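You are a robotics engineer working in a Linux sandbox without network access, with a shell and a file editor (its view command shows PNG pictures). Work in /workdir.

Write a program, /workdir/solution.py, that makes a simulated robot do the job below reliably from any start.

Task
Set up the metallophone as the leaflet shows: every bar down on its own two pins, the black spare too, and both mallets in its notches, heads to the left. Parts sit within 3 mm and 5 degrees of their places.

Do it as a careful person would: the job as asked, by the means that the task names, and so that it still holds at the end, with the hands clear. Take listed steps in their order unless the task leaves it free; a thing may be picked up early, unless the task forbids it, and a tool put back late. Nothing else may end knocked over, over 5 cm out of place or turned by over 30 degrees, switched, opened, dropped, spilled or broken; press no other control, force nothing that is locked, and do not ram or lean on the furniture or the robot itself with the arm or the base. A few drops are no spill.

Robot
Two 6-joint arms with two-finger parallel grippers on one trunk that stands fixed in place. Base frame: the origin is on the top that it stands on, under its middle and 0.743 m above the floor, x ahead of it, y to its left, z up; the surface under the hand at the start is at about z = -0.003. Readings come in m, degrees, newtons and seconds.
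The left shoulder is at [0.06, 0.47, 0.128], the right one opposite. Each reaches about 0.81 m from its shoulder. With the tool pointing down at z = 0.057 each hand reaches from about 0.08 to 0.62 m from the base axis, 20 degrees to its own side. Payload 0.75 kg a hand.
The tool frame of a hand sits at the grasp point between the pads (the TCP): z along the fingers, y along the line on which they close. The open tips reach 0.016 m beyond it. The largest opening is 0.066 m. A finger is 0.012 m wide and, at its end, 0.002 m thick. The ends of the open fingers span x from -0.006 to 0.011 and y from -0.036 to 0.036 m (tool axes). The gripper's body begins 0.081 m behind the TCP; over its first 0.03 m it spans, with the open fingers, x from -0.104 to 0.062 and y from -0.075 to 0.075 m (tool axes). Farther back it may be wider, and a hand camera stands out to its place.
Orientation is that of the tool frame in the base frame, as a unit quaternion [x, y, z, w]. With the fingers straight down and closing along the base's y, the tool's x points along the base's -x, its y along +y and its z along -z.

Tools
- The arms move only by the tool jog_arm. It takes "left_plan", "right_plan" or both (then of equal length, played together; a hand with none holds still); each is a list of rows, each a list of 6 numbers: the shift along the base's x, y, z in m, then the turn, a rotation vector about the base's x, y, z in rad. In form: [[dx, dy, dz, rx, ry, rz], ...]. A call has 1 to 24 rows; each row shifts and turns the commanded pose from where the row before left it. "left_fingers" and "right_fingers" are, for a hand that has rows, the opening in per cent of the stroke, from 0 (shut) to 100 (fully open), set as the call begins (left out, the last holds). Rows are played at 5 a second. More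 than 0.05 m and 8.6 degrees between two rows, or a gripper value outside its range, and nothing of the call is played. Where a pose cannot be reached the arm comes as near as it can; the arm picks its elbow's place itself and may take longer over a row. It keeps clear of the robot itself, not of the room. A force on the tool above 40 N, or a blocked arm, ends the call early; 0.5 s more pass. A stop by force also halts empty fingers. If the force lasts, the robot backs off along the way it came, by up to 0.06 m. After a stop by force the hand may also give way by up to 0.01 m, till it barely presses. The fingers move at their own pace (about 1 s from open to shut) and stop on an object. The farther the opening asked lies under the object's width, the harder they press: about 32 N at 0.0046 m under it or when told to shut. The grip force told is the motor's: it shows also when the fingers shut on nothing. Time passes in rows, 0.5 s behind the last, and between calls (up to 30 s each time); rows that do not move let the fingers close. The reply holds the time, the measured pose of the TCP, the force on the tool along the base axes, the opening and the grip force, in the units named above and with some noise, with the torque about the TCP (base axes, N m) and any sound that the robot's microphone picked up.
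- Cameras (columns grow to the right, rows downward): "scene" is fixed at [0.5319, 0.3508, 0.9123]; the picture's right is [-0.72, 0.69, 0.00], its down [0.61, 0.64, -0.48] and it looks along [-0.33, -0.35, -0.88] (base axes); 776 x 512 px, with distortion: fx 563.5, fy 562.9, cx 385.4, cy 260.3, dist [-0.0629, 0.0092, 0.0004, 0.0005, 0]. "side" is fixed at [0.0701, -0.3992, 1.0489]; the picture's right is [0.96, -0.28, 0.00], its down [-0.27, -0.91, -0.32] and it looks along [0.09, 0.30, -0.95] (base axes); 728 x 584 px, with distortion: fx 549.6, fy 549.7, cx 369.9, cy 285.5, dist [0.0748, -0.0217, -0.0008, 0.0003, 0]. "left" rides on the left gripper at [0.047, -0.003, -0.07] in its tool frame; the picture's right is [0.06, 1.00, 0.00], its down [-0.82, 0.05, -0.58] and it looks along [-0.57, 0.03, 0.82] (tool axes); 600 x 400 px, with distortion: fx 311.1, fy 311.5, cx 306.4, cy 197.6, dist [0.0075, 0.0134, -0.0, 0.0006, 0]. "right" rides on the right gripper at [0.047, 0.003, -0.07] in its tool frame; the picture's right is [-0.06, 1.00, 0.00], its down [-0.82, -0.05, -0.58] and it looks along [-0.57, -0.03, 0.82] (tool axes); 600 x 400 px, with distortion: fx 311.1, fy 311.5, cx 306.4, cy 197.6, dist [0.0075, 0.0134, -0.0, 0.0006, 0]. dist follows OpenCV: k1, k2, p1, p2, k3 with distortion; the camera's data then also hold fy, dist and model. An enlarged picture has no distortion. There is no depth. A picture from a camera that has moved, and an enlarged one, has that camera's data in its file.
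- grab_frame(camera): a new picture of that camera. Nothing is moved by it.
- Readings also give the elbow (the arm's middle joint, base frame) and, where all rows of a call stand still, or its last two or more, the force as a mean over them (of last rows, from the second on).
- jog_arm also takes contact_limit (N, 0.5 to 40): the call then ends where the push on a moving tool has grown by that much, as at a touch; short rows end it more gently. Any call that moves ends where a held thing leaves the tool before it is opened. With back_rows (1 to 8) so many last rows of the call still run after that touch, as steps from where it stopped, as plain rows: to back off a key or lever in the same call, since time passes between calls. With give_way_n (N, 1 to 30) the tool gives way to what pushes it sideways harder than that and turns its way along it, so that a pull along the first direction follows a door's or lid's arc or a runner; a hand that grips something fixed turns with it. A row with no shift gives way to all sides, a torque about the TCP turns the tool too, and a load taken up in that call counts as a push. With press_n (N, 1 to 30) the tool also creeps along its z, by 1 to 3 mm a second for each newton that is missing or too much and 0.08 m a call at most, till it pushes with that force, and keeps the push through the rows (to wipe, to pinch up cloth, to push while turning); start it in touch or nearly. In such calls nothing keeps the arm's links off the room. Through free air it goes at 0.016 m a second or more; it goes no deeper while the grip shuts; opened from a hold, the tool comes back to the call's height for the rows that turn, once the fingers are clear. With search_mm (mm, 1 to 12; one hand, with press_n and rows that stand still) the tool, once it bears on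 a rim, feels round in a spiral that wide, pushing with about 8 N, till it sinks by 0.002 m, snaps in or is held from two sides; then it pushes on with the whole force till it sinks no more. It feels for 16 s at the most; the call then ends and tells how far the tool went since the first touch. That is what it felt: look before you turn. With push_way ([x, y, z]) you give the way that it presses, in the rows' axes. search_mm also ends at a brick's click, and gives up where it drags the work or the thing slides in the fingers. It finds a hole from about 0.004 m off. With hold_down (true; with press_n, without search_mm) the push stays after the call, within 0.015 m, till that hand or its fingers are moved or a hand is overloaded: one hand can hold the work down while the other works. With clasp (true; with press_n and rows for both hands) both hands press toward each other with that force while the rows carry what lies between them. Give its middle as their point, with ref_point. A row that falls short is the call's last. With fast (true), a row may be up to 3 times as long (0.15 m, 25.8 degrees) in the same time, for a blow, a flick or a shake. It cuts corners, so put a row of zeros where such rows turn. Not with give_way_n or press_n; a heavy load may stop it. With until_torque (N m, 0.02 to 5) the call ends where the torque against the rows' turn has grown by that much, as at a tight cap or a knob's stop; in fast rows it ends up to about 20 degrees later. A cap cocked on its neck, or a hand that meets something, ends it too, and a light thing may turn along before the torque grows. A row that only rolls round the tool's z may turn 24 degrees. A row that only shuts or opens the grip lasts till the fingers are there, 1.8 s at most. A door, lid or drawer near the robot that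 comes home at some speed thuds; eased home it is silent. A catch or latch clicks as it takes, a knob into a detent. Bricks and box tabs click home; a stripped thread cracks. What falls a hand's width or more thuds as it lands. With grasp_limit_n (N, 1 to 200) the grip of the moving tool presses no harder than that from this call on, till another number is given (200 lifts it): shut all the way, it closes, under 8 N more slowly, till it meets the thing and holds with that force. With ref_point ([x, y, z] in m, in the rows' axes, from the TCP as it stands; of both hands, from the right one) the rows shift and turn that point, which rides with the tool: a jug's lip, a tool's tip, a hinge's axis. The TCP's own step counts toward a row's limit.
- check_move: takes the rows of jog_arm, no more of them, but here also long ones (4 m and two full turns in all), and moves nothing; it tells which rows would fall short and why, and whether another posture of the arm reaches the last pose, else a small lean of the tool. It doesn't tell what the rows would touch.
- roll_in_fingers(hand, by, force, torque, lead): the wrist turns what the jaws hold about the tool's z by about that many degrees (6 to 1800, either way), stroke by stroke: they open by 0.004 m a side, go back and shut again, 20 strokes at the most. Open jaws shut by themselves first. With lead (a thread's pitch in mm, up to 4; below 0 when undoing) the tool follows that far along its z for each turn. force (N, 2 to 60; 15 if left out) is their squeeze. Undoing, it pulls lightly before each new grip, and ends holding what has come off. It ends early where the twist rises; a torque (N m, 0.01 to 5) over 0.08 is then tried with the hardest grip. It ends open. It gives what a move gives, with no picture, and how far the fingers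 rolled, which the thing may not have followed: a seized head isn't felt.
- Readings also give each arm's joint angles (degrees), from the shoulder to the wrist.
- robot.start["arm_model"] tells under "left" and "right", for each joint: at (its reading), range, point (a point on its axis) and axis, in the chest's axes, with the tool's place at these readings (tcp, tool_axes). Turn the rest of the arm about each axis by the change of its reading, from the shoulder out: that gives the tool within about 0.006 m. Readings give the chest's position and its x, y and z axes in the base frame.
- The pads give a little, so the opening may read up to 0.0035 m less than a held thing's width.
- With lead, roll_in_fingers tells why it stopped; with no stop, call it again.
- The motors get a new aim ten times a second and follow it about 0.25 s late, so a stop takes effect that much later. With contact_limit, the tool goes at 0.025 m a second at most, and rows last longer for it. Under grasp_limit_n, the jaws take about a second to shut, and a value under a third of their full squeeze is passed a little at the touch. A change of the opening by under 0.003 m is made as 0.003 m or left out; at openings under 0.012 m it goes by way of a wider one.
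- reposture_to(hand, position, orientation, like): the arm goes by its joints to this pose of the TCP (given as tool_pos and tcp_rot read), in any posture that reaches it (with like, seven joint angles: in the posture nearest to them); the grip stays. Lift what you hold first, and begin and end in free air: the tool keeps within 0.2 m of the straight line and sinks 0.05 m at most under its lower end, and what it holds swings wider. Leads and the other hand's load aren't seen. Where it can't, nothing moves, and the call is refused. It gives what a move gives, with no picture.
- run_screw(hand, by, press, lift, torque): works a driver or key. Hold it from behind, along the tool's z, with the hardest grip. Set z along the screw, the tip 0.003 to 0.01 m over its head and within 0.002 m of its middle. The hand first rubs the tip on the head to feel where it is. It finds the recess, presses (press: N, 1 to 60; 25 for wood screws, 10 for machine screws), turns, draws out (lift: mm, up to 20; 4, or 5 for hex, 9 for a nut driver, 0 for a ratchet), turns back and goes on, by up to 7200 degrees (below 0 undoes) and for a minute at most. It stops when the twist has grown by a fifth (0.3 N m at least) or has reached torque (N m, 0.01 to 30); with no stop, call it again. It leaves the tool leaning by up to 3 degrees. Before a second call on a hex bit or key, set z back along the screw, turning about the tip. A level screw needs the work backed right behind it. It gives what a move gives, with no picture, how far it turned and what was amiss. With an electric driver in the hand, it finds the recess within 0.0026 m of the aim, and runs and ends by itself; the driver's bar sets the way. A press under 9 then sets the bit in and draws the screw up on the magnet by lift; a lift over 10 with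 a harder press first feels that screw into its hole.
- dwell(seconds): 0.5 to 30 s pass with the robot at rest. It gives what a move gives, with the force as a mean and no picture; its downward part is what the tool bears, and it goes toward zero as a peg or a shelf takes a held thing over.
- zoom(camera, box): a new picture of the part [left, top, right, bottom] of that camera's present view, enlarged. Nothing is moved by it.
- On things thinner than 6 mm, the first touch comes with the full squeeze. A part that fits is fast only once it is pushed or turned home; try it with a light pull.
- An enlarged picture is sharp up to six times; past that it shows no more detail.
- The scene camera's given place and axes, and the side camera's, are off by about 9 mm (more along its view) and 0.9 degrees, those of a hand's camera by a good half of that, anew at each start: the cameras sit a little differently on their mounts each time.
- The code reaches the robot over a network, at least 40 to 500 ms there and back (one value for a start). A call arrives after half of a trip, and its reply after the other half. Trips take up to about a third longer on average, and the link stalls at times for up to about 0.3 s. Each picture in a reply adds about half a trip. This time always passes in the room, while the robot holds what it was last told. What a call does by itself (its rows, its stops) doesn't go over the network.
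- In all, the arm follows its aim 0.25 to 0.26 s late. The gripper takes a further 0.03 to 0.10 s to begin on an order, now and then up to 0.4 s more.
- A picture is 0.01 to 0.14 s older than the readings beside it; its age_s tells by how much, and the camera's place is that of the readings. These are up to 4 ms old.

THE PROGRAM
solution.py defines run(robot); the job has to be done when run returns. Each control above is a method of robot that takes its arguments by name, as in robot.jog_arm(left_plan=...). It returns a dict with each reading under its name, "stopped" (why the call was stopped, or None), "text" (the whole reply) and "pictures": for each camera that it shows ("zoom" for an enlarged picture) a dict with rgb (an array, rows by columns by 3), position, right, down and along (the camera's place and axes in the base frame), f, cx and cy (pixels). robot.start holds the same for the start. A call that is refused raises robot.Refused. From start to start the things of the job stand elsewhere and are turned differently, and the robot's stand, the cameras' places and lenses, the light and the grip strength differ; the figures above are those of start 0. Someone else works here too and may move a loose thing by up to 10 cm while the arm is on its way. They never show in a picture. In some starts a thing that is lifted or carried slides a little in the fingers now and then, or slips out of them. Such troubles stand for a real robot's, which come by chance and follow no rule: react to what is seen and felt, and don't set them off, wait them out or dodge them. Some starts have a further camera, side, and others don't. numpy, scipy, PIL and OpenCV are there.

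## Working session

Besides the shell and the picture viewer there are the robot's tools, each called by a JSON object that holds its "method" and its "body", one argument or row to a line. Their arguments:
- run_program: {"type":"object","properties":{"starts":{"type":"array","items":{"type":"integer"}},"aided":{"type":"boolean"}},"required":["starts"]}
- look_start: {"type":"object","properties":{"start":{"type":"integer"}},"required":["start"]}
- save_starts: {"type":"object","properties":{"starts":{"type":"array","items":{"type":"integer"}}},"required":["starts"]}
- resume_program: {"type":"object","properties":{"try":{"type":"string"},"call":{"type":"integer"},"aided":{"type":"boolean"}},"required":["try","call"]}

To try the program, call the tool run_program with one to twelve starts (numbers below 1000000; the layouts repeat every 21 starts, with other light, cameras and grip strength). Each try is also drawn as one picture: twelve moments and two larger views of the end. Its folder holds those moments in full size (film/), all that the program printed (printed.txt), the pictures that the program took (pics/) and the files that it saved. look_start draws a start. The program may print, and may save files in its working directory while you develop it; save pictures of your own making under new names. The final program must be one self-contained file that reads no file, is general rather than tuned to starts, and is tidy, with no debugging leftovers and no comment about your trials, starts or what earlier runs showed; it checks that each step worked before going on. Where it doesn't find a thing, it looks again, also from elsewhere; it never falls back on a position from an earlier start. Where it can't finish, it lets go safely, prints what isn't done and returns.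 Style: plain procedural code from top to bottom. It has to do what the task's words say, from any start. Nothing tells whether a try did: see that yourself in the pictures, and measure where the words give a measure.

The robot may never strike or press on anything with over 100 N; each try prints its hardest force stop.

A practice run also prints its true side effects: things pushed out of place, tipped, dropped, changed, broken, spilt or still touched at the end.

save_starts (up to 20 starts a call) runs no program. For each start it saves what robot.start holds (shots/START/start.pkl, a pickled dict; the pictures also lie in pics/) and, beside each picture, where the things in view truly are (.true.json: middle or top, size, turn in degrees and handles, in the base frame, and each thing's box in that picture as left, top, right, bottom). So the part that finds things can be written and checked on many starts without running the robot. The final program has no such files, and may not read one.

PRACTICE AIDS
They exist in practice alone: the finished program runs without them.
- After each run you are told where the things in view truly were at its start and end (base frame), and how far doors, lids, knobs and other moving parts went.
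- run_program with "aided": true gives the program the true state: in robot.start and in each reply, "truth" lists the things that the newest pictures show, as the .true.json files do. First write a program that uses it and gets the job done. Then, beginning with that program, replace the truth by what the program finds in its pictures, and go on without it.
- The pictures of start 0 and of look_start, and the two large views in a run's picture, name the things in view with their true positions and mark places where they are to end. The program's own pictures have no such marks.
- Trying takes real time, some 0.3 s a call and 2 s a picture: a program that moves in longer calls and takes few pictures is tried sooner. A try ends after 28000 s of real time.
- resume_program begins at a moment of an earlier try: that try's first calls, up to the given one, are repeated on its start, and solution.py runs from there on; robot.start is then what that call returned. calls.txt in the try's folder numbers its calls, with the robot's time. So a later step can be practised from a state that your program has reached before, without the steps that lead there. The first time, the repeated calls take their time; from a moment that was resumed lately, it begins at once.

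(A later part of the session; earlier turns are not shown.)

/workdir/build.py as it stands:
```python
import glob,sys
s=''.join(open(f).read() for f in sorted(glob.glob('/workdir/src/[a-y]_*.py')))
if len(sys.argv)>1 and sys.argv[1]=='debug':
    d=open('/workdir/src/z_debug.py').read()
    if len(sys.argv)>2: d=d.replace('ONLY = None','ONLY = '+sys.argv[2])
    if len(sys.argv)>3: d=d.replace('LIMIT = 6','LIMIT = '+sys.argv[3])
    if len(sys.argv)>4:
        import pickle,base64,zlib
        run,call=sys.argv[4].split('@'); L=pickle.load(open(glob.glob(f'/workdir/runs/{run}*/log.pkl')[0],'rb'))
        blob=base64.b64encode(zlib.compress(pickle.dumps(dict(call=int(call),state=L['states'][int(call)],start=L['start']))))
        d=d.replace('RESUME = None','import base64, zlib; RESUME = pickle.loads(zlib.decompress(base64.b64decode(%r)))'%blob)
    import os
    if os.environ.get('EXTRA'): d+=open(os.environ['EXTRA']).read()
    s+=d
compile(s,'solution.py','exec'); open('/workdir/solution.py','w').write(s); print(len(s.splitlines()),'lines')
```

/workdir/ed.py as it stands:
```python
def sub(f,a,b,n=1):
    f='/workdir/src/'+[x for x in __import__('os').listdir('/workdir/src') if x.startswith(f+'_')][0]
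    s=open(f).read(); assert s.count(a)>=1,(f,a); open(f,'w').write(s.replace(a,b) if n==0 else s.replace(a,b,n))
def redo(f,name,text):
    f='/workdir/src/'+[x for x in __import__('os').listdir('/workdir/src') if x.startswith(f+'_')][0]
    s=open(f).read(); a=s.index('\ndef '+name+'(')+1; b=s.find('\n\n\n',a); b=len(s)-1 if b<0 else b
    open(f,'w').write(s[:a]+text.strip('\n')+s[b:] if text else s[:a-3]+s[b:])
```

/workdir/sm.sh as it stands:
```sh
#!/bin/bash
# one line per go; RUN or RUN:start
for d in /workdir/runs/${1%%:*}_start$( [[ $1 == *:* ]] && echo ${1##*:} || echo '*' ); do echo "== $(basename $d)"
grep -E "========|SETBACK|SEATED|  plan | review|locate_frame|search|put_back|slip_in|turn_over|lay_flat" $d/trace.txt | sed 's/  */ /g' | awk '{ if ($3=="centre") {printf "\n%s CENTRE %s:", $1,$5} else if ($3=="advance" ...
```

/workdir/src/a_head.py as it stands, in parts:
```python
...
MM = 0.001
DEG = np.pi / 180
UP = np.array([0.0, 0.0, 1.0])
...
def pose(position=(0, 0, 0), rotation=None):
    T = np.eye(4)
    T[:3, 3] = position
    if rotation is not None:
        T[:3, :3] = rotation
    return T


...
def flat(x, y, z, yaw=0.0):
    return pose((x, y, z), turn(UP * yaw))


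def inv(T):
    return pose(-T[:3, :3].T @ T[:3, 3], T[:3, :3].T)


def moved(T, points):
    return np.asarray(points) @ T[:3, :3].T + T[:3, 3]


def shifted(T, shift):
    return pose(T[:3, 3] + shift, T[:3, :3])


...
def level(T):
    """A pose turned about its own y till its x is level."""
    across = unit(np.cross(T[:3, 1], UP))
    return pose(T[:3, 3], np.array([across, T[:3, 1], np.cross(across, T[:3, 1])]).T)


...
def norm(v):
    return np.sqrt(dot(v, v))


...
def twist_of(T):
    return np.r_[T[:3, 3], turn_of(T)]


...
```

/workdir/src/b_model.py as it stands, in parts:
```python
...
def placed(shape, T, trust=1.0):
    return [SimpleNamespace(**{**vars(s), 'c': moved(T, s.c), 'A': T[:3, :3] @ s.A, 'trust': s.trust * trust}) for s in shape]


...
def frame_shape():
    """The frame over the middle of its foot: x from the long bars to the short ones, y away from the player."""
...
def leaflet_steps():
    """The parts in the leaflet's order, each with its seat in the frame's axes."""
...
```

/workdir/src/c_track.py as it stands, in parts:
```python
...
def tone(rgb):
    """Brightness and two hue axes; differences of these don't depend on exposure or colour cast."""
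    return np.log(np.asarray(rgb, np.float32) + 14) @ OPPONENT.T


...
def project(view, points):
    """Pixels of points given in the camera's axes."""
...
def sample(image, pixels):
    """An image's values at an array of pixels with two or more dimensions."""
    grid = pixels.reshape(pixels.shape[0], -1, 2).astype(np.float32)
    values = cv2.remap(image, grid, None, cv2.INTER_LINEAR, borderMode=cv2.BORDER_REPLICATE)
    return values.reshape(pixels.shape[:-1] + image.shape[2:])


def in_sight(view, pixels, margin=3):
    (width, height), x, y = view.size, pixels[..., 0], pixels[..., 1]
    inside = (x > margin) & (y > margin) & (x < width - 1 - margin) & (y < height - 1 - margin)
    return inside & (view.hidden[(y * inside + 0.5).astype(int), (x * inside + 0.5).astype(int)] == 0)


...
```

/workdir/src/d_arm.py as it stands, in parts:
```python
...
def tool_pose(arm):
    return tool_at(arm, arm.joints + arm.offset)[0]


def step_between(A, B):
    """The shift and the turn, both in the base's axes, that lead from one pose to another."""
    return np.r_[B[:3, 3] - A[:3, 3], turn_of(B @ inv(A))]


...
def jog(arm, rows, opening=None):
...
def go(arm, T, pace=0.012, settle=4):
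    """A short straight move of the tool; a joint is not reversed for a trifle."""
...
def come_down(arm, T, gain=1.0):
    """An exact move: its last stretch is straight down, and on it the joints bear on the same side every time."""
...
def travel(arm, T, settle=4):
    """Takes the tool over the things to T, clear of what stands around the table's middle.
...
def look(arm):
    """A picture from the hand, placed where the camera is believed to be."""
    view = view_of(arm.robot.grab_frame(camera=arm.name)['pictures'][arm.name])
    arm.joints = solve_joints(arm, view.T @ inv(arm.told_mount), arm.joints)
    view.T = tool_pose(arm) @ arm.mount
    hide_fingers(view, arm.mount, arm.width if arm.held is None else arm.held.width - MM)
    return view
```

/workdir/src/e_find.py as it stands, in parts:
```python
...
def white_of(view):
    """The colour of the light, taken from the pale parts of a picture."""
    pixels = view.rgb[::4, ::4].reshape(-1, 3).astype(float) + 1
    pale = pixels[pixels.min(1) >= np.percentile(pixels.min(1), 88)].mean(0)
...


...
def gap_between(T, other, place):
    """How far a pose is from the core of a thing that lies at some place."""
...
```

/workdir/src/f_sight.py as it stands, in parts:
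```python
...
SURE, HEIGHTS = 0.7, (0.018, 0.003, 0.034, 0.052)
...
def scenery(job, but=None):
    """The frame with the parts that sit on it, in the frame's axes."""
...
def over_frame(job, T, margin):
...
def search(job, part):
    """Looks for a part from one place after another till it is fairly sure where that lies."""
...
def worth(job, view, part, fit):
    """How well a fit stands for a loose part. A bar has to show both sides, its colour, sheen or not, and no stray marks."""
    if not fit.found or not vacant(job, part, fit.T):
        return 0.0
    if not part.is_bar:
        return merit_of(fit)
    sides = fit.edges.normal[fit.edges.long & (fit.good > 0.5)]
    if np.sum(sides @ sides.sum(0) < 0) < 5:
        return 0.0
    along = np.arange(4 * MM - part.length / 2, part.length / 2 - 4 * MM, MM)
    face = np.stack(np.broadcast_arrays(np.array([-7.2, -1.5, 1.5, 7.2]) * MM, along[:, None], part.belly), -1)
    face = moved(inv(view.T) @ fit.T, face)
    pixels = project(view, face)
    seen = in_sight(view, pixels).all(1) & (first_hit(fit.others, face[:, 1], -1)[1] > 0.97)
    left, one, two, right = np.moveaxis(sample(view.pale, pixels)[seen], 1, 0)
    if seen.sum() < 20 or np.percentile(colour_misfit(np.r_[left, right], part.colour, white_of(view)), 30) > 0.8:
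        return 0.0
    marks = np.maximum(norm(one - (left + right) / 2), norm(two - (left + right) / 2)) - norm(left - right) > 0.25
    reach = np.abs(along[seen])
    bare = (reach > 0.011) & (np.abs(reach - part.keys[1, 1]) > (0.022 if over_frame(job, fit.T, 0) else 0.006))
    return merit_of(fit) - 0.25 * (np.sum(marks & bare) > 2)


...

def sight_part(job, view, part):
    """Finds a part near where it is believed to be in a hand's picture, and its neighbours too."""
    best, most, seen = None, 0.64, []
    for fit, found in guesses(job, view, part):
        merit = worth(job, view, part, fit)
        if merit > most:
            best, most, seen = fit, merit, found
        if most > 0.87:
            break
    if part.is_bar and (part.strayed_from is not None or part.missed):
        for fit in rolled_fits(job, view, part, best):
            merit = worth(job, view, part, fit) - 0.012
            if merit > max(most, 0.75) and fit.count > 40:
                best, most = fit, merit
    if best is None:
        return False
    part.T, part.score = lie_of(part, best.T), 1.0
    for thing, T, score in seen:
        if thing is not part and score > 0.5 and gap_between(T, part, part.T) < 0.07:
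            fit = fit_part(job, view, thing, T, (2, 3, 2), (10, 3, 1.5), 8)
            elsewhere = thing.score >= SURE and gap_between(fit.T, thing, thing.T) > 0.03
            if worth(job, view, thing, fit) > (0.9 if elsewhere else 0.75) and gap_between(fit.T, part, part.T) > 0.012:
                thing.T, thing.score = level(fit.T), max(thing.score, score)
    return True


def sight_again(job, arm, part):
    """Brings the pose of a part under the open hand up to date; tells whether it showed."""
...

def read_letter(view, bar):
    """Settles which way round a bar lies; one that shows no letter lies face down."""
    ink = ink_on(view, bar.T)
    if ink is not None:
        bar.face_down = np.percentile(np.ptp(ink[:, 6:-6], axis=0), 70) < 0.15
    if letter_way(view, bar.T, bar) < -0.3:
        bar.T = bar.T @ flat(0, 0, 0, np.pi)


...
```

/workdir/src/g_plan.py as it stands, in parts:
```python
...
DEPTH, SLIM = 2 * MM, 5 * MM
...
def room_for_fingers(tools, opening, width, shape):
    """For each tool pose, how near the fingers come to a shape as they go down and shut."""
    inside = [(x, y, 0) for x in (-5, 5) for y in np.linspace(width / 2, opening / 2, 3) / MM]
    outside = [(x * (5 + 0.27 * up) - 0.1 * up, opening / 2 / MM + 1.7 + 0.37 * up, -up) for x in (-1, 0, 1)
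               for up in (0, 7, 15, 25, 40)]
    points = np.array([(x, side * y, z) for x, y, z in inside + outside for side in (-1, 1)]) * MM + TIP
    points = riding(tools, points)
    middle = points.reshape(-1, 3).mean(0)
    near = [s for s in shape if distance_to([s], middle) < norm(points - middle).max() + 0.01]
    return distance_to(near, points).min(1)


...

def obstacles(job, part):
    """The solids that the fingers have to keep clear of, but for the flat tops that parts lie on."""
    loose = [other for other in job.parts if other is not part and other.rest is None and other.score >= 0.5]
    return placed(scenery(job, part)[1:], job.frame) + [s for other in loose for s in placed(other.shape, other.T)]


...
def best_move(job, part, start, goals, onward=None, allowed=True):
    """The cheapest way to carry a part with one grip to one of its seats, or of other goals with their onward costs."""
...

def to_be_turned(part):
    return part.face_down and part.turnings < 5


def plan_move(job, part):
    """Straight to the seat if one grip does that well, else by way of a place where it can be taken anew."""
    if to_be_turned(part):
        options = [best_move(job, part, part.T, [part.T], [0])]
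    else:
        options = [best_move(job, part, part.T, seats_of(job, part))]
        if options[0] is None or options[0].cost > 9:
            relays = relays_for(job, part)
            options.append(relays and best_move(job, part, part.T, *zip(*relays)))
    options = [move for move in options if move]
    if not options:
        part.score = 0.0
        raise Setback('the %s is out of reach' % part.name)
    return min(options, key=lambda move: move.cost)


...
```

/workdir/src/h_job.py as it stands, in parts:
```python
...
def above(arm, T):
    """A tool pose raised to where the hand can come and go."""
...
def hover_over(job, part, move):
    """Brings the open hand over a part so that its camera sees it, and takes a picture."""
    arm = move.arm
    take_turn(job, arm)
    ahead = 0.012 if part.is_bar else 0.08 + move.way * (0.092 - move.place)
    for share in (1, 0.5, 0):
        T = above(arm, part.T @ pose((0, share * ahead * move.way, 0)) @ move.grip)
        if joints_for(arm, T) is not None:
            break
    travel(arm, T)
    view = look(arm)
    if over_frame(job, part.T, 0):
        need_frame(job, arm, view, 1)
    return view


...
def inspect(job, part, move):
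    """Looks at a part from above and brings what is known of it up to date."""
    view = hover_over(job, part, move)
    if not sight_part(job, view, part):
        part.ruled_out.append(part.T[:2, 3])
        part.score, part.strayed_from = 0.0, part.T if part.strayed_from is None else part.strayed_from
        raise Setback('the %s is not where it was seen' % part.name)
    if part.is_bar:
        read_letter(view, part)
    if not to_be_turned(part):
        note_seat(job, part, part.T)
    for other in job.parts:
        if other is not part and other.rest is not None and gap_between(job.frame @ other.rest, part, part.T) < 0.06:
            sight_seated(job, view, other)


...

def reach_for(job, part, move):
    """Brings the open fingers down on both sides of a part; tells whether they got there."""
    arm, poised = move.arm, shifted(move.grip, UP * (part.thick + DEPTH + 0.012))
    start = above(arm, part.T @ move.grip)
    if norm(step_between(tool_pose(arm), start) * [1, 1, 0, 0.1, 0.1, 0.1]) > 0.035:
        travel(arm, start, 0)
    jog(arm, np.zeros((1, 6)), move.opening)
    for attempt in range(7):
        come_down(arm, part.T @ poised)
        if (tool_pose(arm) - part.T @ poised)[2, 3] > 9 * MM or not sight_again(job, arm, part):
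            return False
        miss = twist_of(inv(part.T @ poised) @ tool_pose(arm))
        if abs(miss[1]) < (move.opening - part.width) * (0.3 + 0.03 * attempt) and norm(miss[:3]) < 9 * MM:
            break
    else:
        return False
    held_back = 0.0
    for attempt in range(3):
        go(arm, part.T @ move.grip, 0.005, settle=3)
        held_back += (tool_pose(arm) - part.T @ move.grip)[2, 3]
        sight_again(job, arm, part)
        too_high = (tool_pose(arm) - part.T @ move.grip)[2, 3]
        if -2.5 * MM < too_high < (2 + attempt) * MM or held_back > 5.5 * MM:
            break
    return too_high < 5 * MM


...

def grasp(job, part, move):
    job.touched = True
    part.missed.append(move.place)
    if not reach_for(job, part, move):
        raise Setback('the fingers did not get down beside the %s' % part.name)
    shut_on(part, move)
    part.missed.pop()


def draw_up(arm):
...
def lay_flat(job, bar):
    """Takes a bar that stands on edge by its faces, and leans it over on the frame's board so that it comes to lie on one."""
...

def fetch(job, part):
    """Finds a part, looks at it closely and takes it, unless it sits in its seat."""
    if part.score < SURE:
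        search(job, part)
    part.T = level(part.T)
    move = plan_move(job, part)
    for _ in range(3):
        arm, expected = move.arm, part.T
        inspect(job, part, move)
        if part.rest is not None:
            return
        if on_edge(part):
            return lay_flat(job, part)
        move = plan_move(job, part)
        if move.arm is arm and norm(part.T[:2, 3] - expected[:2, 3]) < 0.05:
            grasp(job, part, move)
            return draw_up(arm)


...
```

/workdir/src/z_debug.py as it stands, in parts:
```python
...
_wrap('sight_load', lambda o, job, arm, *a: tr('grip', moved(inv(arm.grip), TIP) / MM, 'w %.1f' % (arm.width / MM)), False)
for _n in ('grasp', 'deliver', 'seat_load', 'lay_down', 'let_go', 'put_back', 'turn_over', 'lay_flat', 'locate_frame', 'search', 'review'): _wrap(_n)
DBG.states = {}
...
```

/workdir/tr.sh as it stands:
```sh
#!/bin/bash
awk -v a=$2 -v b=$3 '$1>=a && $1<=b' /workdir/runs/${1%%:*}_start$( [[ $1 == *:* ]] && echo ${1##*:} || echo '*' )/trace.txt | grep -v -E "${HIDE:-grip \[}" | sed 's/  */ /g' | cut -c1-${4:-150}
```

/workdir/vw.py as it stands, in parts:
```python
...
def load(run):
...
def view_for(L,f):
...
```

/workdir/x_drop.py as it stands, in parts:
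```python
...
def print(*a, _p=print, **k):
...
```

View /workdir/m0.png

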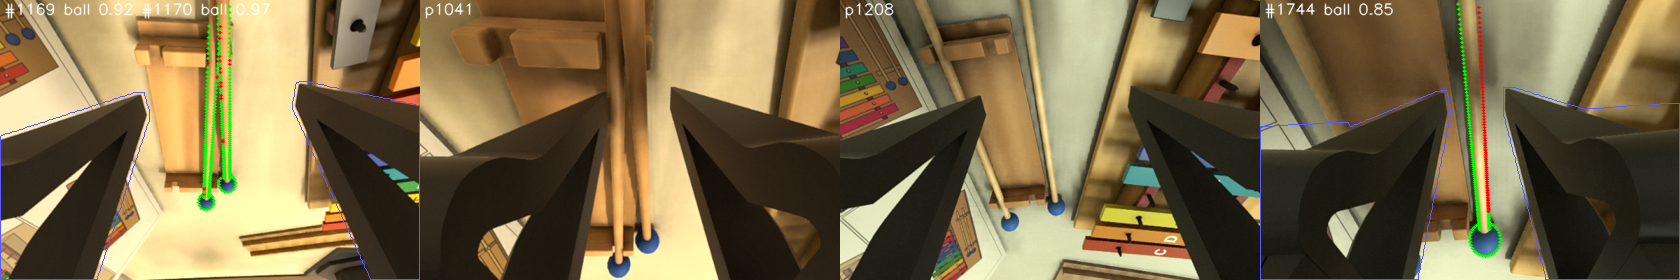

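```bash
cd /workdir; cat > e9.py <<'EOF'
from ed import *
sub('f',"    if np.sum(sides @ sides.sum(0) < 0) < 5:","    if not 5 <= np.sum(sides @ sides[:1].T < 0) <= len(sides) - 5:")
sub('g',"inside = [(x, y, 0) for x in (-5, 5) for y in np.linspace(width / 2, opening / 2, 3) / MM]",
 "inside = list(product((-5, 5), np.linspace(width / 2, opening / 2, 3) / MM, (0, -7, -14)))")
redo('h','reach_for','''
def line_up(job, part, move):
    """Brings the open fingers right over a part, look by look; tells whether they got there."""
    arm, poised = move.arm, shifted(move.grip, UP * (part.thick + DEPTH + 0.012))
    start = above(arm, part.T @ move.grip)
    if norm(step_between(tool_pose(arm), start) * [1, 1, 0, 0.1, 0.1, 0.1]) > 0.035:
        travel(arm, start, 0)
    jog(arm, np.zeros((1, 6)), move.opening)
    for attempt in range(7):
        come_down(arm, part.T @ poised)
        if (tool_pose(arm) - part.T @ poised)[2, 3] > 9 * MM or not sight_again(job, arm, part):
            return False
        miss = twist_of(inv(part.T @ poised) @ tool_pose(arm))
        if abs(miss[1]) < (move.opening - part.width) * (0.3 + 0.03 * attempt) and norm(miss[:3]) < 9 * MM:
            return True
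    return False


def coax_free(arm, part, pressed):
    """Slides a finger that bears on something right beside a part toward the bare table, taking the part along."""
    way = part.T[:3, 0] * bare_side(look(arm), part)
    jog(arm, [np.r_[UP * (pressed - 4 * MM), 0, 0, 0]])
    go(arm, shifted(tool_pose(arm), way * ((arm.width - part.width) / 2 + 0.014)), 0.003)


def reach_for(job, part, move):
    """Lowers the lined-up fingers on both sides of a part, less deep if it lies on another; tells whether they got there."""
    arm, leeway, held_back = move.arm, 2.5 * MM, 0.0
    if on_another(job, part, move.place):
        move.grip, leeway = shifted(move.grip, UP * (DEPTH + MM)), MM
    for attempt in range(3):
        go(arm, part.T @ move.grip, 0.005, settle=3)
        held_back += (tool_pose(arm) - part.T @ move.grip)[2, 3]
        sight_again(job, arm, part)
        too_high = (tool_pose(arm) - part.T @ move.grip)[2, 3] / leeway
        if -1 < too_high < 0.8 + 0.4 * attempt or held_back > 5.5 * MM:
            break
    on_table = part.T[2, 3] - part.belly < 8 * MM and not over_frame(job, part.T @ move.grip, 0)
    if too_high >= 2 and held_back > 4 * MM and on_table and len(part.missed) > 1:
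        coax_free(arm, part, held_back)
    return too_high < 2
''')
sub('h',"    if not reach_for(job, part, move):","    if not (line_up(job, part, move) and reach_for(job, part, move)):")
sub('g','''def to_be_turned(part):''','''def on_another(job, part, place):
    """Whether a bar may lie on top of another one at some place along it."""
    there = part.T @ pose((0, place, 0))
    return part.is_bar and any(other.is_bar and gap_between(there, other, other.T) < 0.022 for other in loose_parts(job, part))


def to_be_turned(part):''')
redo('g','obstacles','''
def loose_parts(job, but):
    return [part for part in job.parts if part is not but and part.rest is None and part.score >= 0.5]


def obstacles(job, part):
    """The solids that the fingers have to keep clear of, but for the flat tops that parts lie on."""
    loose = [s for other in loose_parts(job, part) for s in placed(other.shape, other.T)]
    return placed(scenery(job, part)[1:], job.frame) + loose
''')
sub('f','''def read_letter(view, bar):''','''def bare_side(view, part):
    """The side of a part, -1 or 1 along its x, on which the picture is more like the pale table."""
    def unlike(side):
        spots = np.linspace(*part.ends, 20) + side * (part.width / 2 + np.reshape([4, 8, 12], (3, 1, 1)) * MM) * [1, 0, 0]
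        pixels = project(view, moved(inv(view.T) @ part.T, spots))
        seen = in_sight(view, pixels)
        return np.sum(norm(sample(view.tone, pixels) - tone(white_of(view))) * seen) / (seen.sum() + 1)

    return min((-1, 1), key=unlike)


def read_letter(view, bar):''')
sub('h','''def fetch(job, part):''','''def choose_upper(job, mallet):
    """The two mallets are alike, so of two that lie together the upper one goes first."""
    for other in loose_parts(job, mallet):
        mine, its = (moved(part.T, part.ends.mean(0)) for part in (mallet, other))
        if not other.is_bar and norm((its - mine)[:2]) < 0.022 and its[2] > mine[2]:
            mallet.T, other.T = other.T, mallet.T


def fetch(job, part):''')
sub('h','''            return lay_flat(job, part)
''','''            return lay_flat(job, part)
        if not part.is_bar:
            choose_upper(job, part)
''')
sub('z',"'turn_over', 'lay_flat',","'turn_over', 'lay_flat', 'coax_free',")
EOF
python3 e9.py; sed -i 's/|lay_flat"/|lay_flat|coax_free"/' sm.sh; for s in 13 15 19 20; do ./sm.sh 033:$s | sed 's/is not where it was seen/NW/g; s/\[[0-9]* DROP\]/DROP/' | cut -c1-150 | grep -v -E "DROP$|NW\]$|^$|held thing"; done;  python3 build.py debug [12] 8 033_start7@853
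```

```text
== 033_start13
34 spare black: search R- R- inT
63 spare black: R+> OK
83 long red: search L- lay_flat
107 long red: R-> lay_flat
130 long red: R+> R-> turn_over
195 long orange: R- R- [203 fingers did not get down beside the long orange bar]
329 long green: search R+ lay_flat
358 long green: R+> R-> turn_over
441 long teal: L- L- L- inT
468 long teal: L- L- OK
486 long blue: R+ R+ [494 fingers did not get down beside the long blue bar]
832 short teal: search R- OK
855 short blue: R- R-> R-> turn_over
990 second mallet: search R+ R+ inT OK review locate_frame
== 033_start15
34 spare black: L+ lay_flat [41 fingers did not get down beside the spare black bar]
202 long yellow: L+> lay_flat [215 fingers did not get hold of the long yellow bar]
730 short blue: R+ R- R- inF inT OK
834 second mallet: R+ R+ R+ [856 frame is not where it was]
856 second mallet: locate_frame inT OK review locate_frame
891 CENTRE first: OK review locate_frame
== 033_start19
100 long red: search L- L+ [109 fingers did not get down beside the long red bar]
377 long blue: search [384 right arm does not reach there]
384 long blue: search R- lay_flat
469 long purple: search L- L+> [482 fingers did not get down beside the long purple bar]
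482 long purple: L-> L+> turn_over
524 long purple: R- R-> turn_over
563 long purple: R- R-> turn_over
639 short red: R- R- R- inT
668 short red: R+ lay_flat [679 fingers did not get hold of the short red bar]
730 short red: search R- OK
813 short yellow: search R- lay_flat [830 fingers did not get hold of the short yellow bar]
939 short teal: L-> L+> turn_over
1045 short blue: search R- R+> turn_over
1176 second mallet: search R+ R+ inT OK review locate_frame
1207 CENTRE second: OK review locate_frame
== 033_start20
59 spare black: R+ R+ [68 fingers did not get down beside the spare black bar]
330 long blue: R-> R+ R+> turn_over
460 short red: R- R- R- inT
488 short red: R- OK
508 short orange: search L+ L+> turn_over [537 fingers did not get hold of the short orange bar]
537 short orange: turn_over [553 fingers did not get hold of the short orange bar]
553 short orange: put_back search L-> L+> turn_over
687 short green: R- R- R+> turn_over
773 short teal: L-> L+> L+> turn_over
902 first mallet: R+ R+ R+ inF inT OK
953 second mallet: search R+ R+ [963 fingers did not get down beside the second mallet]
963 second mallet: R+ R+ inT OK review locate_frame
1039 CENTRE first: OK
1054 CENTRE second: OK review locate_frame
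2094 lines
```

{"method": "resume_program", "body": {
  "try": "033_start7",
  "call": 853
}}

```text
start 7: the program ran to its end; ended at 2401 s after 96 calls; force stops 3, the hardest at 48 N; side effects: metallophone frame is still touched; bar is still touched; picture: runs/034_start7/film.png
truly, at the start (base frame, m): metallophone frame middle [0.255, -0.053, 0.019], turned -71.0 degrees; long red bar middle [0.195, 0.283, 0.009], turned 22.0 degrees; long orange bar middle [0.216, -0.366, 0.009], turned -16.0 degrees; long yellow bar middle [0.321, 0.332, 0.009], turned 22.0 degrees; long green bar middle [0.389, -0.417, 0.009], turned -16.0 degrees; long teal bar middle [0.112, 0.25, 0.009], turned 22.0 degrees; long blue bar middle [0.303, -0.391, 0.009], turned -16.0 degrees; long purple bar middle [0.363, 0.349, 0.009], turned 22.0 degrees; short red bar middle [0.346, -0.404, 0.009], turned -16.0 degrees; short orange bar middle [0.237, 0.299, 0.009], turned 22.0 degrees; short yellow bar middle [0.173, -0.353, 0.009], turned -16.0 degrees; short green bar middle [0.432, -0.429, 0.009], turned -16.0 degrees; short teal bar middle [0.154, 0.266, 0.009], turned 22.0 degrees; short blue bar middle [0.26, -0.401, 0.007], turned 151.0 degrees; spare black bar middle [0.279, 0.316, 0.009], turned 22.0 degrees; ball mallet middle [0.46, 0.014, 0.011], turned -90.0 degrees
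truly, at the end (base frame, m): metallophone frame middle [0.256, -0.056, 0.019], turned -72.0 degrees; long red bar middle [0.229, 0.106, 0.037], turned -73.0 degrees; long orange bar middle [0.239, 0.082, 0.037], turned -72.0 degrees; long yellow bar middle [0.248, 0.057, 0.037], turned -72.0 degrees; long green bar middle [0.256, 0.031, 0.037], turned -72.0 degrees; long teal bar middle [0.264, 0.005, 0.037], turned -72.0 degrees; long blue bar middle [0.273, -0.02, 0.037], turned -72.0 degrees; long purple bar middle [0.28, -0.047, 0.037], turned -72.0 degrees; short red bar middle [0.289, -0.073, 0.037], turned -71.0 degrees; short orange bar middle [0.298, -0.097, 0.037], turned -72.0 degrees; short yellow bar middle [0.306, -0.123, 0.037], turned -72.0 degrees; short green bar middle [0.315, -0.15, 0.037], turned -71.0 degrees; short teal bar middle [0.229, 0.16, -0.007], turned -59.0 degrees; short blue bar middle [0.267, -0.401, 0.007], turned 150.0 degrees; spare black bar middle [0.389, -0.128, 0.017], turned -161.0 degrees; ball mallet middle [0.46, 0.014, 0.011], turned -90.0 degrees
Setback: the fingers did not get down beside the short teal bar
Setback: the fingers did not get down beside the short teal bar
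Setback: the left arm was stopped: stopped in row 8 (left hand): the force on the tool passed its limit at 48 N (the readings are from after the stop); the commanded pose is now the measured one
Setback: the fingers did not get down beside the short teal bar
Setback: the left arm was stopped: stopped in row 9 (left hand): the force on the tool passed its limit at 43 N (the readings are from after the stop); the commanded pose is now the measured one
Setback: the fingers did not get down beside the short teal bar
Setback: the left arm was stopped: stopped in row 9 (left hand): the force on the tool passed its limit at 46 N (the readings are from after the stop); the commanded pose is now the measured one
Setback: the fingers did not get down beside the short teal bar
cut short by the setback limit
setbacks 9 calls 949 pics 33 robot time 2401 real 1870
```

```bash
cd /workdir; HIDE="spot|fit#|worth|misfit|seat\?|inspect|grasp|advance|travel" ./tr.sh 034 863 905 110 | head -44; python3 - <<'EOF'
from vw import *
L=load('034'); ks=sorted(L['pics']); print(ks)
EOF
```

```text
 863 2236.3 go l [189.8 199.4 104. ] left [ 1.5 1.6 -7.2] [ 0.1 0.3 -0.4] w 40.0
 865 2238.1 at [198.9 205.4 1. ] yaw 109.0 tilt -0.3 roll -0 
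 865 2238.1 plan left cost 1.9 way 1 place 0 open 25 lean 0 RELAY
 867 2244.9 down l [201.1 206.1 31.5] left [-0.8 -0.6 -1.4] [0.2 0. 0. ] w 25.3
 868 2244.9 tip [ 1.8 1.9 14.7] True
 869 2248.8 down l [202.3 204.3 29.9] left [ 0.2 -0.2 0.4] [ 0.2 0. -0.1] w 25.3
 870 2248.8 tip [-0.3 0.1 14.8] True
 871 2251.7 go l [202.6 204.7 11.1] left [ 1.7 -0.2 7.9] [-0.4 -0.2 -0.1] w 26.8
 872 2251.7 tip [-0.7 -2. 3.6] True
 872 2251.7 coax_free
 875 2256.1 go l [209.8 188.4 18.9] left [0.1 1.7 0. ] [0.1 0. 0.1] w 26.0
 875 2256.1 SETBACK the fingers did not get down beside the short teal bar
 875 2256.1 plan left cost 1.4 way -1 place -12 open 40 lean 0 RELAY
 876 2258.8 go l [209.9 190.2 104. ] left [-2.6 -0.6 -3.5] [ 0.2 0.1 -0.6] w 25.3
 879 2268.0 at [202.7 192.8 0.5] yaw -65.2 tilt 0.1 roll -0 
 879 2268.0 plan left cost 1.2 way -1 place -12 open 40 lean 0 RELAY
 883 2283.8 down l [194.1 188.8 31. ] left [-0. -1.8 -0.4] [-0.3 -0.1 0.3] w 40.5
 884 2283.8 tip [ 0.2 -14.4 14.9] True
 885 2286.3 !! stopped in row 8 (left hand): the force on the tool passed its limit at 48 N (the readings are 
 885 2286.3 SETBACK the left arm was stopped: stopped in row 8 (left hand): the force on the tool passed its l
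 885 2286.3 plan left cost 3.4 way -1 place -12 open 25 lean 0 RELAY
 886 2288.7 go l [194.7 186.5 104. ] left [-0.7 0.8 -0.9] [ 0.4 0.1 -0.1] w 40.5
 888 2290.5 at [203.6 193. 1.8] yaw 115.1 tilt 0.6 roll -0 
 888 2290.5 plan left cost 3.6 way 1 place 12 open 25 lean 0 RELAY
 890 2297.7 down l [195.3 189.1 32.4] left [ 0.1 -1.2 -1.6] [-0.3 0.1 0. ] w 25.3
 891 2297.7 tip [ 1. 13.3 15.3] True
 892 2300.7 go l [196.7 187.4 11.3] left [-1.2 0.8 7.6] [-0.4 0.2 -0.3] w 26.0
 893 2300.7 tip [ 1.6 13. 3.5] True
 893 2300.7 coax_free
 896 2305.2 go l [202.5 173. 18.9] left [ 0.1 -0.6 -0.1] [ 0.3 0.1 -0. ] w 25.7
 896 2305.2 SETBACK the fingers did not get down beside the short teal bar
 896 2305.2 plan left cost 3.1 way 1 place 0 open 40 lean 0 RELAY
 897 2308.1 go l [202.7 172.4 104. ] left [-1. 1.4 -2.5] [-0. 0.1 -0.2] w 25.3
 899 2309.9 at [211.4 178.8 3.1] yaw -61.1 tilt -1.6 roll -0 
 899 2309.9 plan left cost 3.0 way -1 place -12 open 40 lean 0 RELAY
 901 2317.0 down l [203.8 174.7 33.8] left [ 1.4 0.8 -2.8] [0.1 0.1 0.3] w 39.6
 902 2317.0 tip [ -2.2 -10.3 13.8] True
 903 2319.6 !! stopped in row 9 (left hand): the force on the tool passed its limit at 43 N (the readings are 
 903 2319.6 SETBACK the left arm was stopped: stopped in row 9 (left hand): the force on the tool passed its l
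 903 2319.6 plan left cost 3.9 way -1 place 0 open 25 lean 0 RELAY
 904 2321.9 go l [205.8 172.9 103.9] left [-0.9 1.8 -0.6] [0.3 0. 0. ] w 42.5
[855, 857, 860, 862, 865, 868, 870, 872, 873, 879, 884, 888, 891, 893, 894, 899, 902, 906, 909, 911, 913, 914, 919, 923, 927, 931, 933, 935, 936, 941, 944, 946, 947]
```

```bash
cd /workdir; python3 vw.py 034 3 0.7 p865 p879 p899
```

```text
(33, 33)
```

View /workdir/m0.png

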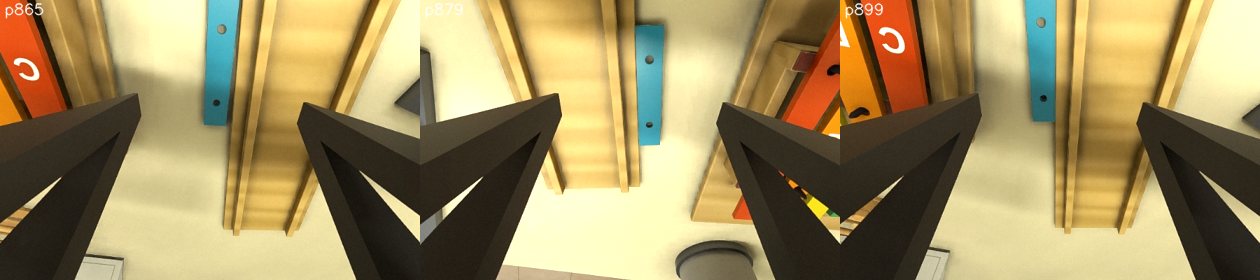

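```bash
cd /workdir; cat > e9.py <<'EOF'
from ed import *
redo('h','coax_free','')
sub('h','''    on_table = part.T[2, 3] - part.belly < 8 * MM and not over_frame(job, part.T @ move.grip, 0)
    if too_high >= 2 and held_back > 4 * MM and on_table and len(part.missed) > 1:
        coax_free(arm, part, held_back)
''','')
sub('h','''def choose_upper(job, mallet):''','''def coax_free(job, bar, move):
    """Draws a bar that lies tight against something toward the bare table, with the shut fingers on its top."""
    arm = move.arm
    bar.missed.append(move.place)
    way = bar.T[:3, 0] * bare_side(look(arm), bar)
    if line_up(job, bar, move):
        jog(arm, np.zeros((3, 6)), 0.0)
        go(arm, bar.T @ shifted(move.grip, UP * (bar.thick + DEPTH - 3 * MM)), 0.004)
        go(arm, shifted(tool_pose(arm), way * 0.018), 0.003)
        draw_up(arm)


def choose_upper(job, mallet):''')
sub('h','''            grasp(job, part, move)
            return draw_up(arm)
''','''            if hemmed_in(job, part):
                return coax_free(job, part, move)
            grasp(job, part, move)
            return draw_up(arm)
''')
sub('g','''def to_be_turned(part):''','''def hemmed_in(job, part):
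    """Whether a bar lies on the table and has just been missed twice."""
    return part.is_bar and len(part.missed) % 3 == 2 and part.T[2, 3] < 0.01 and not over_frame(job, part.T, 0)


def to_be_turned(part):''')
EOF
python3 e9.py; python3 build.py; cat > t62.py <<'EOF'
from vw import *
import re
# every inspect of a run that ended with a roll or with NW: redo it with the present code
run=sys.argv[1]; L=load(run); d=glob.glob('runs/%s_start%s'%tuple(run.split(':')))[0]
lines=open(d+'/trace.txt').read().splitlines(); name=None
for l in lines:
    if '========' in l: name=l.split('======== ')[1]; a=int(l.split()[0])
    m=re.search(r'^\s*(\d+).* at \[(.*?)\] yaw (\S+) tilt \S+ roll (\S+)',l)
    if m and abs(float(m[4]))>5:
        n=int(m[1]); t=[t for c,T in L['truth'] if c<=n for t in T if t['name']==name][-1]
        st=pickle.loads(L['states'][max(k for k in L['states'] if k<=a)])
        job=SimpleNamespace(parts=leaflet_steps(),frame_shape=frame_shape(),**st['job'])
        for p,f in zip(job.parts,st['parts']): vars(p).update(f)
        part=[p for p in job.parts if p.name==name][0]; part.T=flat(*np.array(m[2].split(),float)*MM,float(m[3])*DEG)
        txt=''
        if abs(min(t['tilt'],180-t['tilt'])-abs(float(m[4])))>9:
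            v=view_for(L,[f for f in L['fits'] if f['n']==n][-1]); ok=sight_part(job,v,part); txt='now %s %.0f'%(ok,np.degrees(np.arctan2(-part.T[2,0],part.T[2,2])))
        print(run,n,name,'roll',m[4],'true tilt',t['tilt'],txt,flush=True)
EOF
(for s in 5 7 13; do python3 t62.py 033:$s; done > o1.txt & for s in 15 19 20; do python3 t62.py 033:$s; done > o2.txt; wait); cat o1.txt o2.txt | grep -c .; cat o1.txt o2.txt | grep now
```

```text
2000 lines
61
033:5 100 long red bar roll 10 true tilt 0 now True 10
033:5 132 long red bar roll -10 true tilt 0 now True -0
033:5 575 long teal bar roll -99 true tilt 11 now True -100
033:5 1065 short green bar roll 96 true tilt 0 now True -9
033:7 455 long blue bar roll -41 true tilt 0 now True -0
033:13 63 spare black bar roll -88 true tilt 0 now True -0
033:13 206 long orange bar roll 33 true tilt 0 now True 0
033:13 423 long green bar roll 10 true tilt 0 now True -0
033:13 488 long blue bar roll 17 true tilt 0 now True 0
033:13 611 short red bar roll -18 true tilt 0 now True -0
033:13 773 short teal bar roll -11 true tilt 0 now True 0
033:15 36 spare black bar roll 84 true tilt 3 now True -88
033:15 157 long orange bar roll -10 true tilt 0 now True -9
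033:15 204 long yellow bar roll -97 true tilt 0 now True -97
033:15 594 short yellow bar roll 20 true tilt 0 now True 0
033:15 732 short blue bar roll -22 true tilt 10 now True 0
033:19 104 long red bar roll -21 true tilt 0 now True -0
033:19 668 short red bar roll 85 true tilt 0 now True 0
033:19 670 short red bar roll -104 true tilt 0 now False -0
033:19 819 short yellow bar roll 55 true tilt 0 now True 0
033:20 62 spare black bar roll 10 true tilt 0 now True -0
033:20 231 long green bar roll -11 true tilt 0 now True 0
033:20 449 short red bar roll -10 true tilt 0 now True 0
033:20 488 short red bar roll -93 true tilt 0 now True -0
033:20 675 short green bar roll -16 true tilt 0 now True 0
```

```bash
cd /workdir; for c in "5 575" "15 36" "15 204" "15 157"; do set -- $c; HIDE="frame|misfit|seat\?" ./tr.sh 033:$1 $2 $2 110 | awk '/worth/{printf " -> %s\n",$4; next} /fit#/{printf "%s",$0; next} {print}' | grep -v -e "-> 0.00" -e "spot" | cut -d' ' -f4- | head -14; echo; done
```

```text
fit#708 teal sup 0.73 n 44 off 1.2 [ 0.4 1.1 -1.2] [-5.6 -0.2 -1.2] 0.6 1.0 -> 0.72
fit#713 teal sup 0.75 n 46 off 0.6 [ 0.1 -1.8 1.1] [-0.2 2. 0.2] 0.8 0.8 -> 0.75
fit#714 teal sup 0.69 n 41 off 1.3 [-1. 8.6 -4.3] [ 0.8 -3.2 -0.4] 0.6 0.9 -> 0.69
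fit#715 teal sup 0.71 n 46 off 2.0 [ 1.9 -7.3 2.7] [-1.1 8.3 1.3] 0.8 0.5 -> 0.70
fit#716 teal sup 0.70 n 39 off 1.2 [-0. 9.3 -4.1] [ 1.9 -0.3 -0.3] 0.7 0.7 -> 0.69
fit#720 teal sup 0.68 n 43 off 0.7 [-0.1 -2.9 -0.1] [ 1. -1.4 0.7] 0.8 0.4 -> 0.68
fit#721 teal sup 0.81 n 42 off 3.9 [ 8.4 -19. -4. ] [ -0.1 -15. 0.1] 0.8 -> 0.53
fit#723 teal sup 0.68 n 43 off 2.8 [-6.1 12.6 -8.3] [ 0.3 -8.9 -0.3] 0.7 0.6 -> 0.66
fit#725 teal sup 0.69 n 46 off 1.0 [-3.5 5.1 -3.1] [ 0.3 -0.7 -0.4] 0.8 0.4 -> 0.69
fit#731 teal sup 0.71 n 33 off 1.1 [ 0.5 -0.4 -0.9] [ 2.6 -3.1 4. ] 0.7 -> 0.71
fit#733 teal sup 0.78 n 67 off 3.1 [-2.6 -2.7 5.7] [ 5.6 -0.2 -0.6] 0.8 0.7 -> 0.76
fit#734 teal sup 0.78 n 64 off 4.0 [-8.6 11.7 -7.9] [ 8.6 -5.6 0.2] 0.8 0.7 -> 0.75
fit#735 teal sup 0.78 n 68 off 3.8 [ 0.2 -4.6 7.3] [ 4.8 10.5 -0.5] 0.8 0.6 -> 0.75
fit#736 teal sup 0.80 n 66 off 3.8 [-6.3 12.1 -8.4] [ 6.7 -3.1 2.5] 0.8 0.7 -> 0.53

fit#50 black sup 0.78 n 100 off 5.7 [-30.9 -28.4 -13.3] [4.6 2.3 4.8] 0.8 -> 0.72
fit#57 black sup 0.80 n 48 off 2.4 [-2.7 -3.7 -2.1] [ 1.2 -10.7 0.8] 0.9 0.5 0.6 -> 0.79
fit#58 black sup 0.95 n 81 off 4.1 [-1.3 2.8 3.5] [-2.2 18.9 -2.2] 1.0 1.0 0.9 -> 0.91
fit#59 black sup 0.85 n 52 off 2.5 [ 5.5 5.8 -2.1] [ 2. 1.5 -11.2] 0.9 -> 0.84
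fit#60 black sup 0.90 n 54 off 1.2 [-3.9 6.6 -0.6] [-1.7 2. 2.9] 0.9 -> 0.90
at [205.7 -60.7 55.7] yaw 1.6 tilt -2.7 roll 84 
lay_flat

fit#326 yellow sup 0.84 n 91 off 2.4 [ 2.4 -4.5 3.4] [ 3.9 -7.2 0.4] 0.8 1.0 1.0 -> 0.82
fit#327 yellow sup 0.82 n 67 off 2.3 [ 1.2 4.1 -3.3] [-3.7 -6.1 -0.1] 0.8 -> 0.81
at [388.4 27.1 28.4] yaw -174.5 tilt -0.7 roll -97 
lay_flat

fit#255 orange sup 0.92 n 141 off 1.0 [ 1.7 -4.4 -4.6] [-0.8 -0.6 -0.8] 0.9 1.0 1.0 -> 0.92
fit#256 orange sup 0.96 n 145 off 0.6 [ 0.1 -0.7 -1.1] [-0.8 2.5 -0.2] 0.9 1.0 1.0 -> 0.96
fit#258 orange sup 0.90 n 140 off 0.5 [0.2 0. 0. ] [-0.1 2.5 -0. ] 0.9 0.8 0.8 -> 0.90
fit#259 orange sup 0.89 n 135 off 2.7 [-1.5 1.2 1.9] [ 0.8 -13.1 0.6] 1.0 0.8 0.5 -> 0.87
fit#261 yellow sup 0.99 n 118 off 1.6 [ 1.3 -4.7 -4.3] [-0.5 -0.4 -2.1] 1.0 1.0 1.0 -> 0.99
at [ 378.1 -334.2 15.3] yaw 19.8 tilt -1.5 roll -10 
plan right cost 3.8 way 1 place 18 open 28 lean 0 seat
inspect
```

```bash
cd /workdir; python3 vw.py 033:5 2 0.8 733; cp m0.png m1.png; python3 vw.py 033:15 2 0.8 58 326; python3 -c "
import cv2,numpy as np; cv2.imwrite('m0.png',np.hstack([cv2.imread('m1.png')[:,:480],cv2.imread('m0.png')]))";  HIDE="frame|misfit|seat\?" ./tr.sh 033:15 204 204 110 | head -14;  HIDE="frame|misfit|seat\?" ./tr.sh 033:15 36 36 110 | head -8
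```

```text
(435, 435)
(287, 287)
 204 570.8 spot h 12 s-orange:0.43 s-yellow:0.33 s-teal:0.32
 204 570.8 spot h 21 s-orange:0.43 s-yellow:0.32
 204 570.8 fit#304 yellow sup 0.09 n 14 off 1.0 [-3.4 -2.6 1.3] [-6.9 -0.7 2. ] 0.0 0.0 0.5
 204 570.8 worth 0.00
 204 570.8 spot h 3 s-orange:0.38 s-yellow:0.34 s-teal:0.33
 204 570.8 spot h 3 s-orange:0.38 s-yellow:0.34 s-teal:0.33
 204 570.8 spot h 34 s-blue:0.46 s-orange:0.42 l-yellow:0.33 s-yellow:0.31
 204 570.8 fit#305 yellow sup 0.40 n 39 off 3.1 [ 4.5 -2. 2.1] [-3.7 0.6 2.6] 0.4 0.5 0.5
 204 570.8 worth 0.00
 204 570.8 spot h 52 s-yellow:0.33 s-orange:0.31
 204 570.8 spot h 11 s-teal:0.31 s-orange:0.30
 204 570.8 spot h 11 s-yellow:0.52
 204 570.8 spot h 26 s-orange:0.39 l-yellow:0.35 s-yellow:0.32 s-teal:0.32
 204 570.8 spot h 26 s-yellow:0.52 l-yellow:0.36
 36 92.2 spot h 30 s-orange:0.35 s-yellow:0.34 l-yellow:0.32
 36 92.2 spot h 39 s-yellow:0.33
 36 92.2 fit#48 black sup 0.47 n 54 off 4.2 [-10.4 -18.6 11.2] [27.6 -0. -2. ] 0.5 0.2
 36 92.2 worth 0.00
 36 92.2 spot h 21 s-orange:0.53 l-orange:0.41 l-yellow:0.36
 36 92.2 spot h 3 s-orange:0.48 l-yellow:0.32
 36 92.2 spot h 34 s-yellow:0.34
 36 92.2 spot h 52 s-yellow:0.30
```

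View /workdir/m0.png

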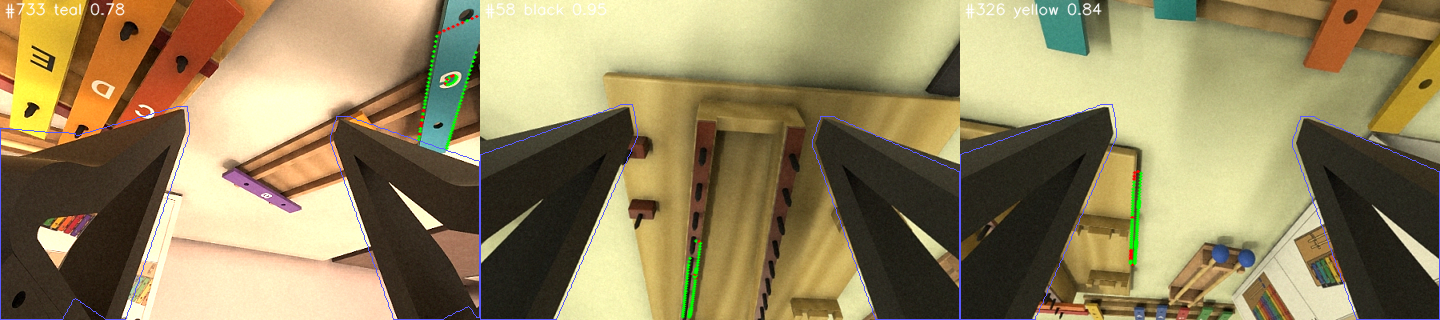

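```bash
cd /workdir; cat > e9.py <<'EOF'
from ed import *
sub('f','''def sight_part(job, view, part):''','''def shows_an_end(fit):
    ends = fit.good[(fit.edges.owner == 0) & ~fit.edges.long]
    return ends.sum() > max(3, 0.65 * len(ends))


def sight_part(job, view, part):''')
sub('f',"if merit > max(most, 0.75) and fit.count > 40:","if merit > max(most, 0.78) and fit.count > 40 and shows_an_end(fit):")
redo('g','on_edge','''
def on_edge(T):
    return abs(T[2, 0]) > 0.64
''')
sub('g','''    if to_be_turned(part):
        options = [best_move(job, part, part.T, [part.T], [0])]
''','''    if to_be_turned(part) or on_edge(part.T):
        T = level(part.T) if on_edge(part.T) else part.T
        options = [best_move(job, part, T, [T], [0])]
''')
sub('h',"T = above(arm, part.T @ pose((0, share","T = above(arm, level(part.T) @ pose((0, share")
redo('h','fetch','''
def fetch(job, part):
    """Finds a part, looks at it closely and takes it, unless it sits in its seat or has to be freed or laid flat first."""
    if part.score < SURE:
        search(job, part)
    move = plan_move(job, part)
    for _ in range(4):
        arm, expected = move.arm, part.T
        inspect(job, part, move)
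        surprise = norm((part.T - expected)[:2, 3])
        if part.rest is not None:
            return
        if on_edge(part.T) and on_edge(expected) and surprise < 0.015:
            return lay_flat(job, part)
        if not part.is_bar:
            choose_upper(job, part)
        move = plan_move(job, part)
        if move.arm is arm and surprise < 0.05 and not on_edge(part.T):
            if hemmed_in(job, part):
                coax_free(job, part, move)
            else:
                grasp(job, part, move)
            return draw_up(arm)
''')
sub('h','''way * 0.018), 0.003)
        draw_up(arm)
''','''way * 0.018), 0.003)
''')
EOF
python3 e9.py; python3 build.py; sed -i "s/if abs(min(t\['tilt'\],180-t\['tilt'\])-abs(float(m\[4\])))>9:/if abs(float(m[4]))>14:/; s/print(run,n,name,'roll',m\[4\],'true tilt',t\['tilt'\],txt,flush=True)/txt and print('%s@%d %s\/%s %s;'%(run[4:],n,m[4],t['tilt'],txt[4:]),end=' ',flush=True)/" t62.py; (for s in 5 7 13; do python3 t62.py 033:$s; done > o1.txt & for s in 15 19 20; do python3 t62.py 033:$s; done > o2.txt; wait); cat o1.txt o2.txt
```

```text
2006 lines
5@575 -99/11 True -11; 5@1065 96/0 True -9; 7@287 -86/86 True 94; 7@455 -41/0 True -0; 13@63 -88/0 True -0; 13@88 -91/89 True -0; 13@110 90/90 False -0; 13@206 33/0 True 0; 13@339 91/90 True 91; 13@488 17/0 True 0; 13@611 -18/0 True -0; 15@36 84/3 True 93; 15@204 -97/0 True -97; 15@594 20/0 True 0; 15@732 -22/10 True 0; 19@104 -21/0 True -0; 19@405 84/86 True -96; 19@668 85/0 True 0; 19@670 -104/0 False -0; 19@819 55/0 True 0; 20@488 -93/0 True -0; 20@675 -16/0 True 0; 20@860 -16/10 True -18; 
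```

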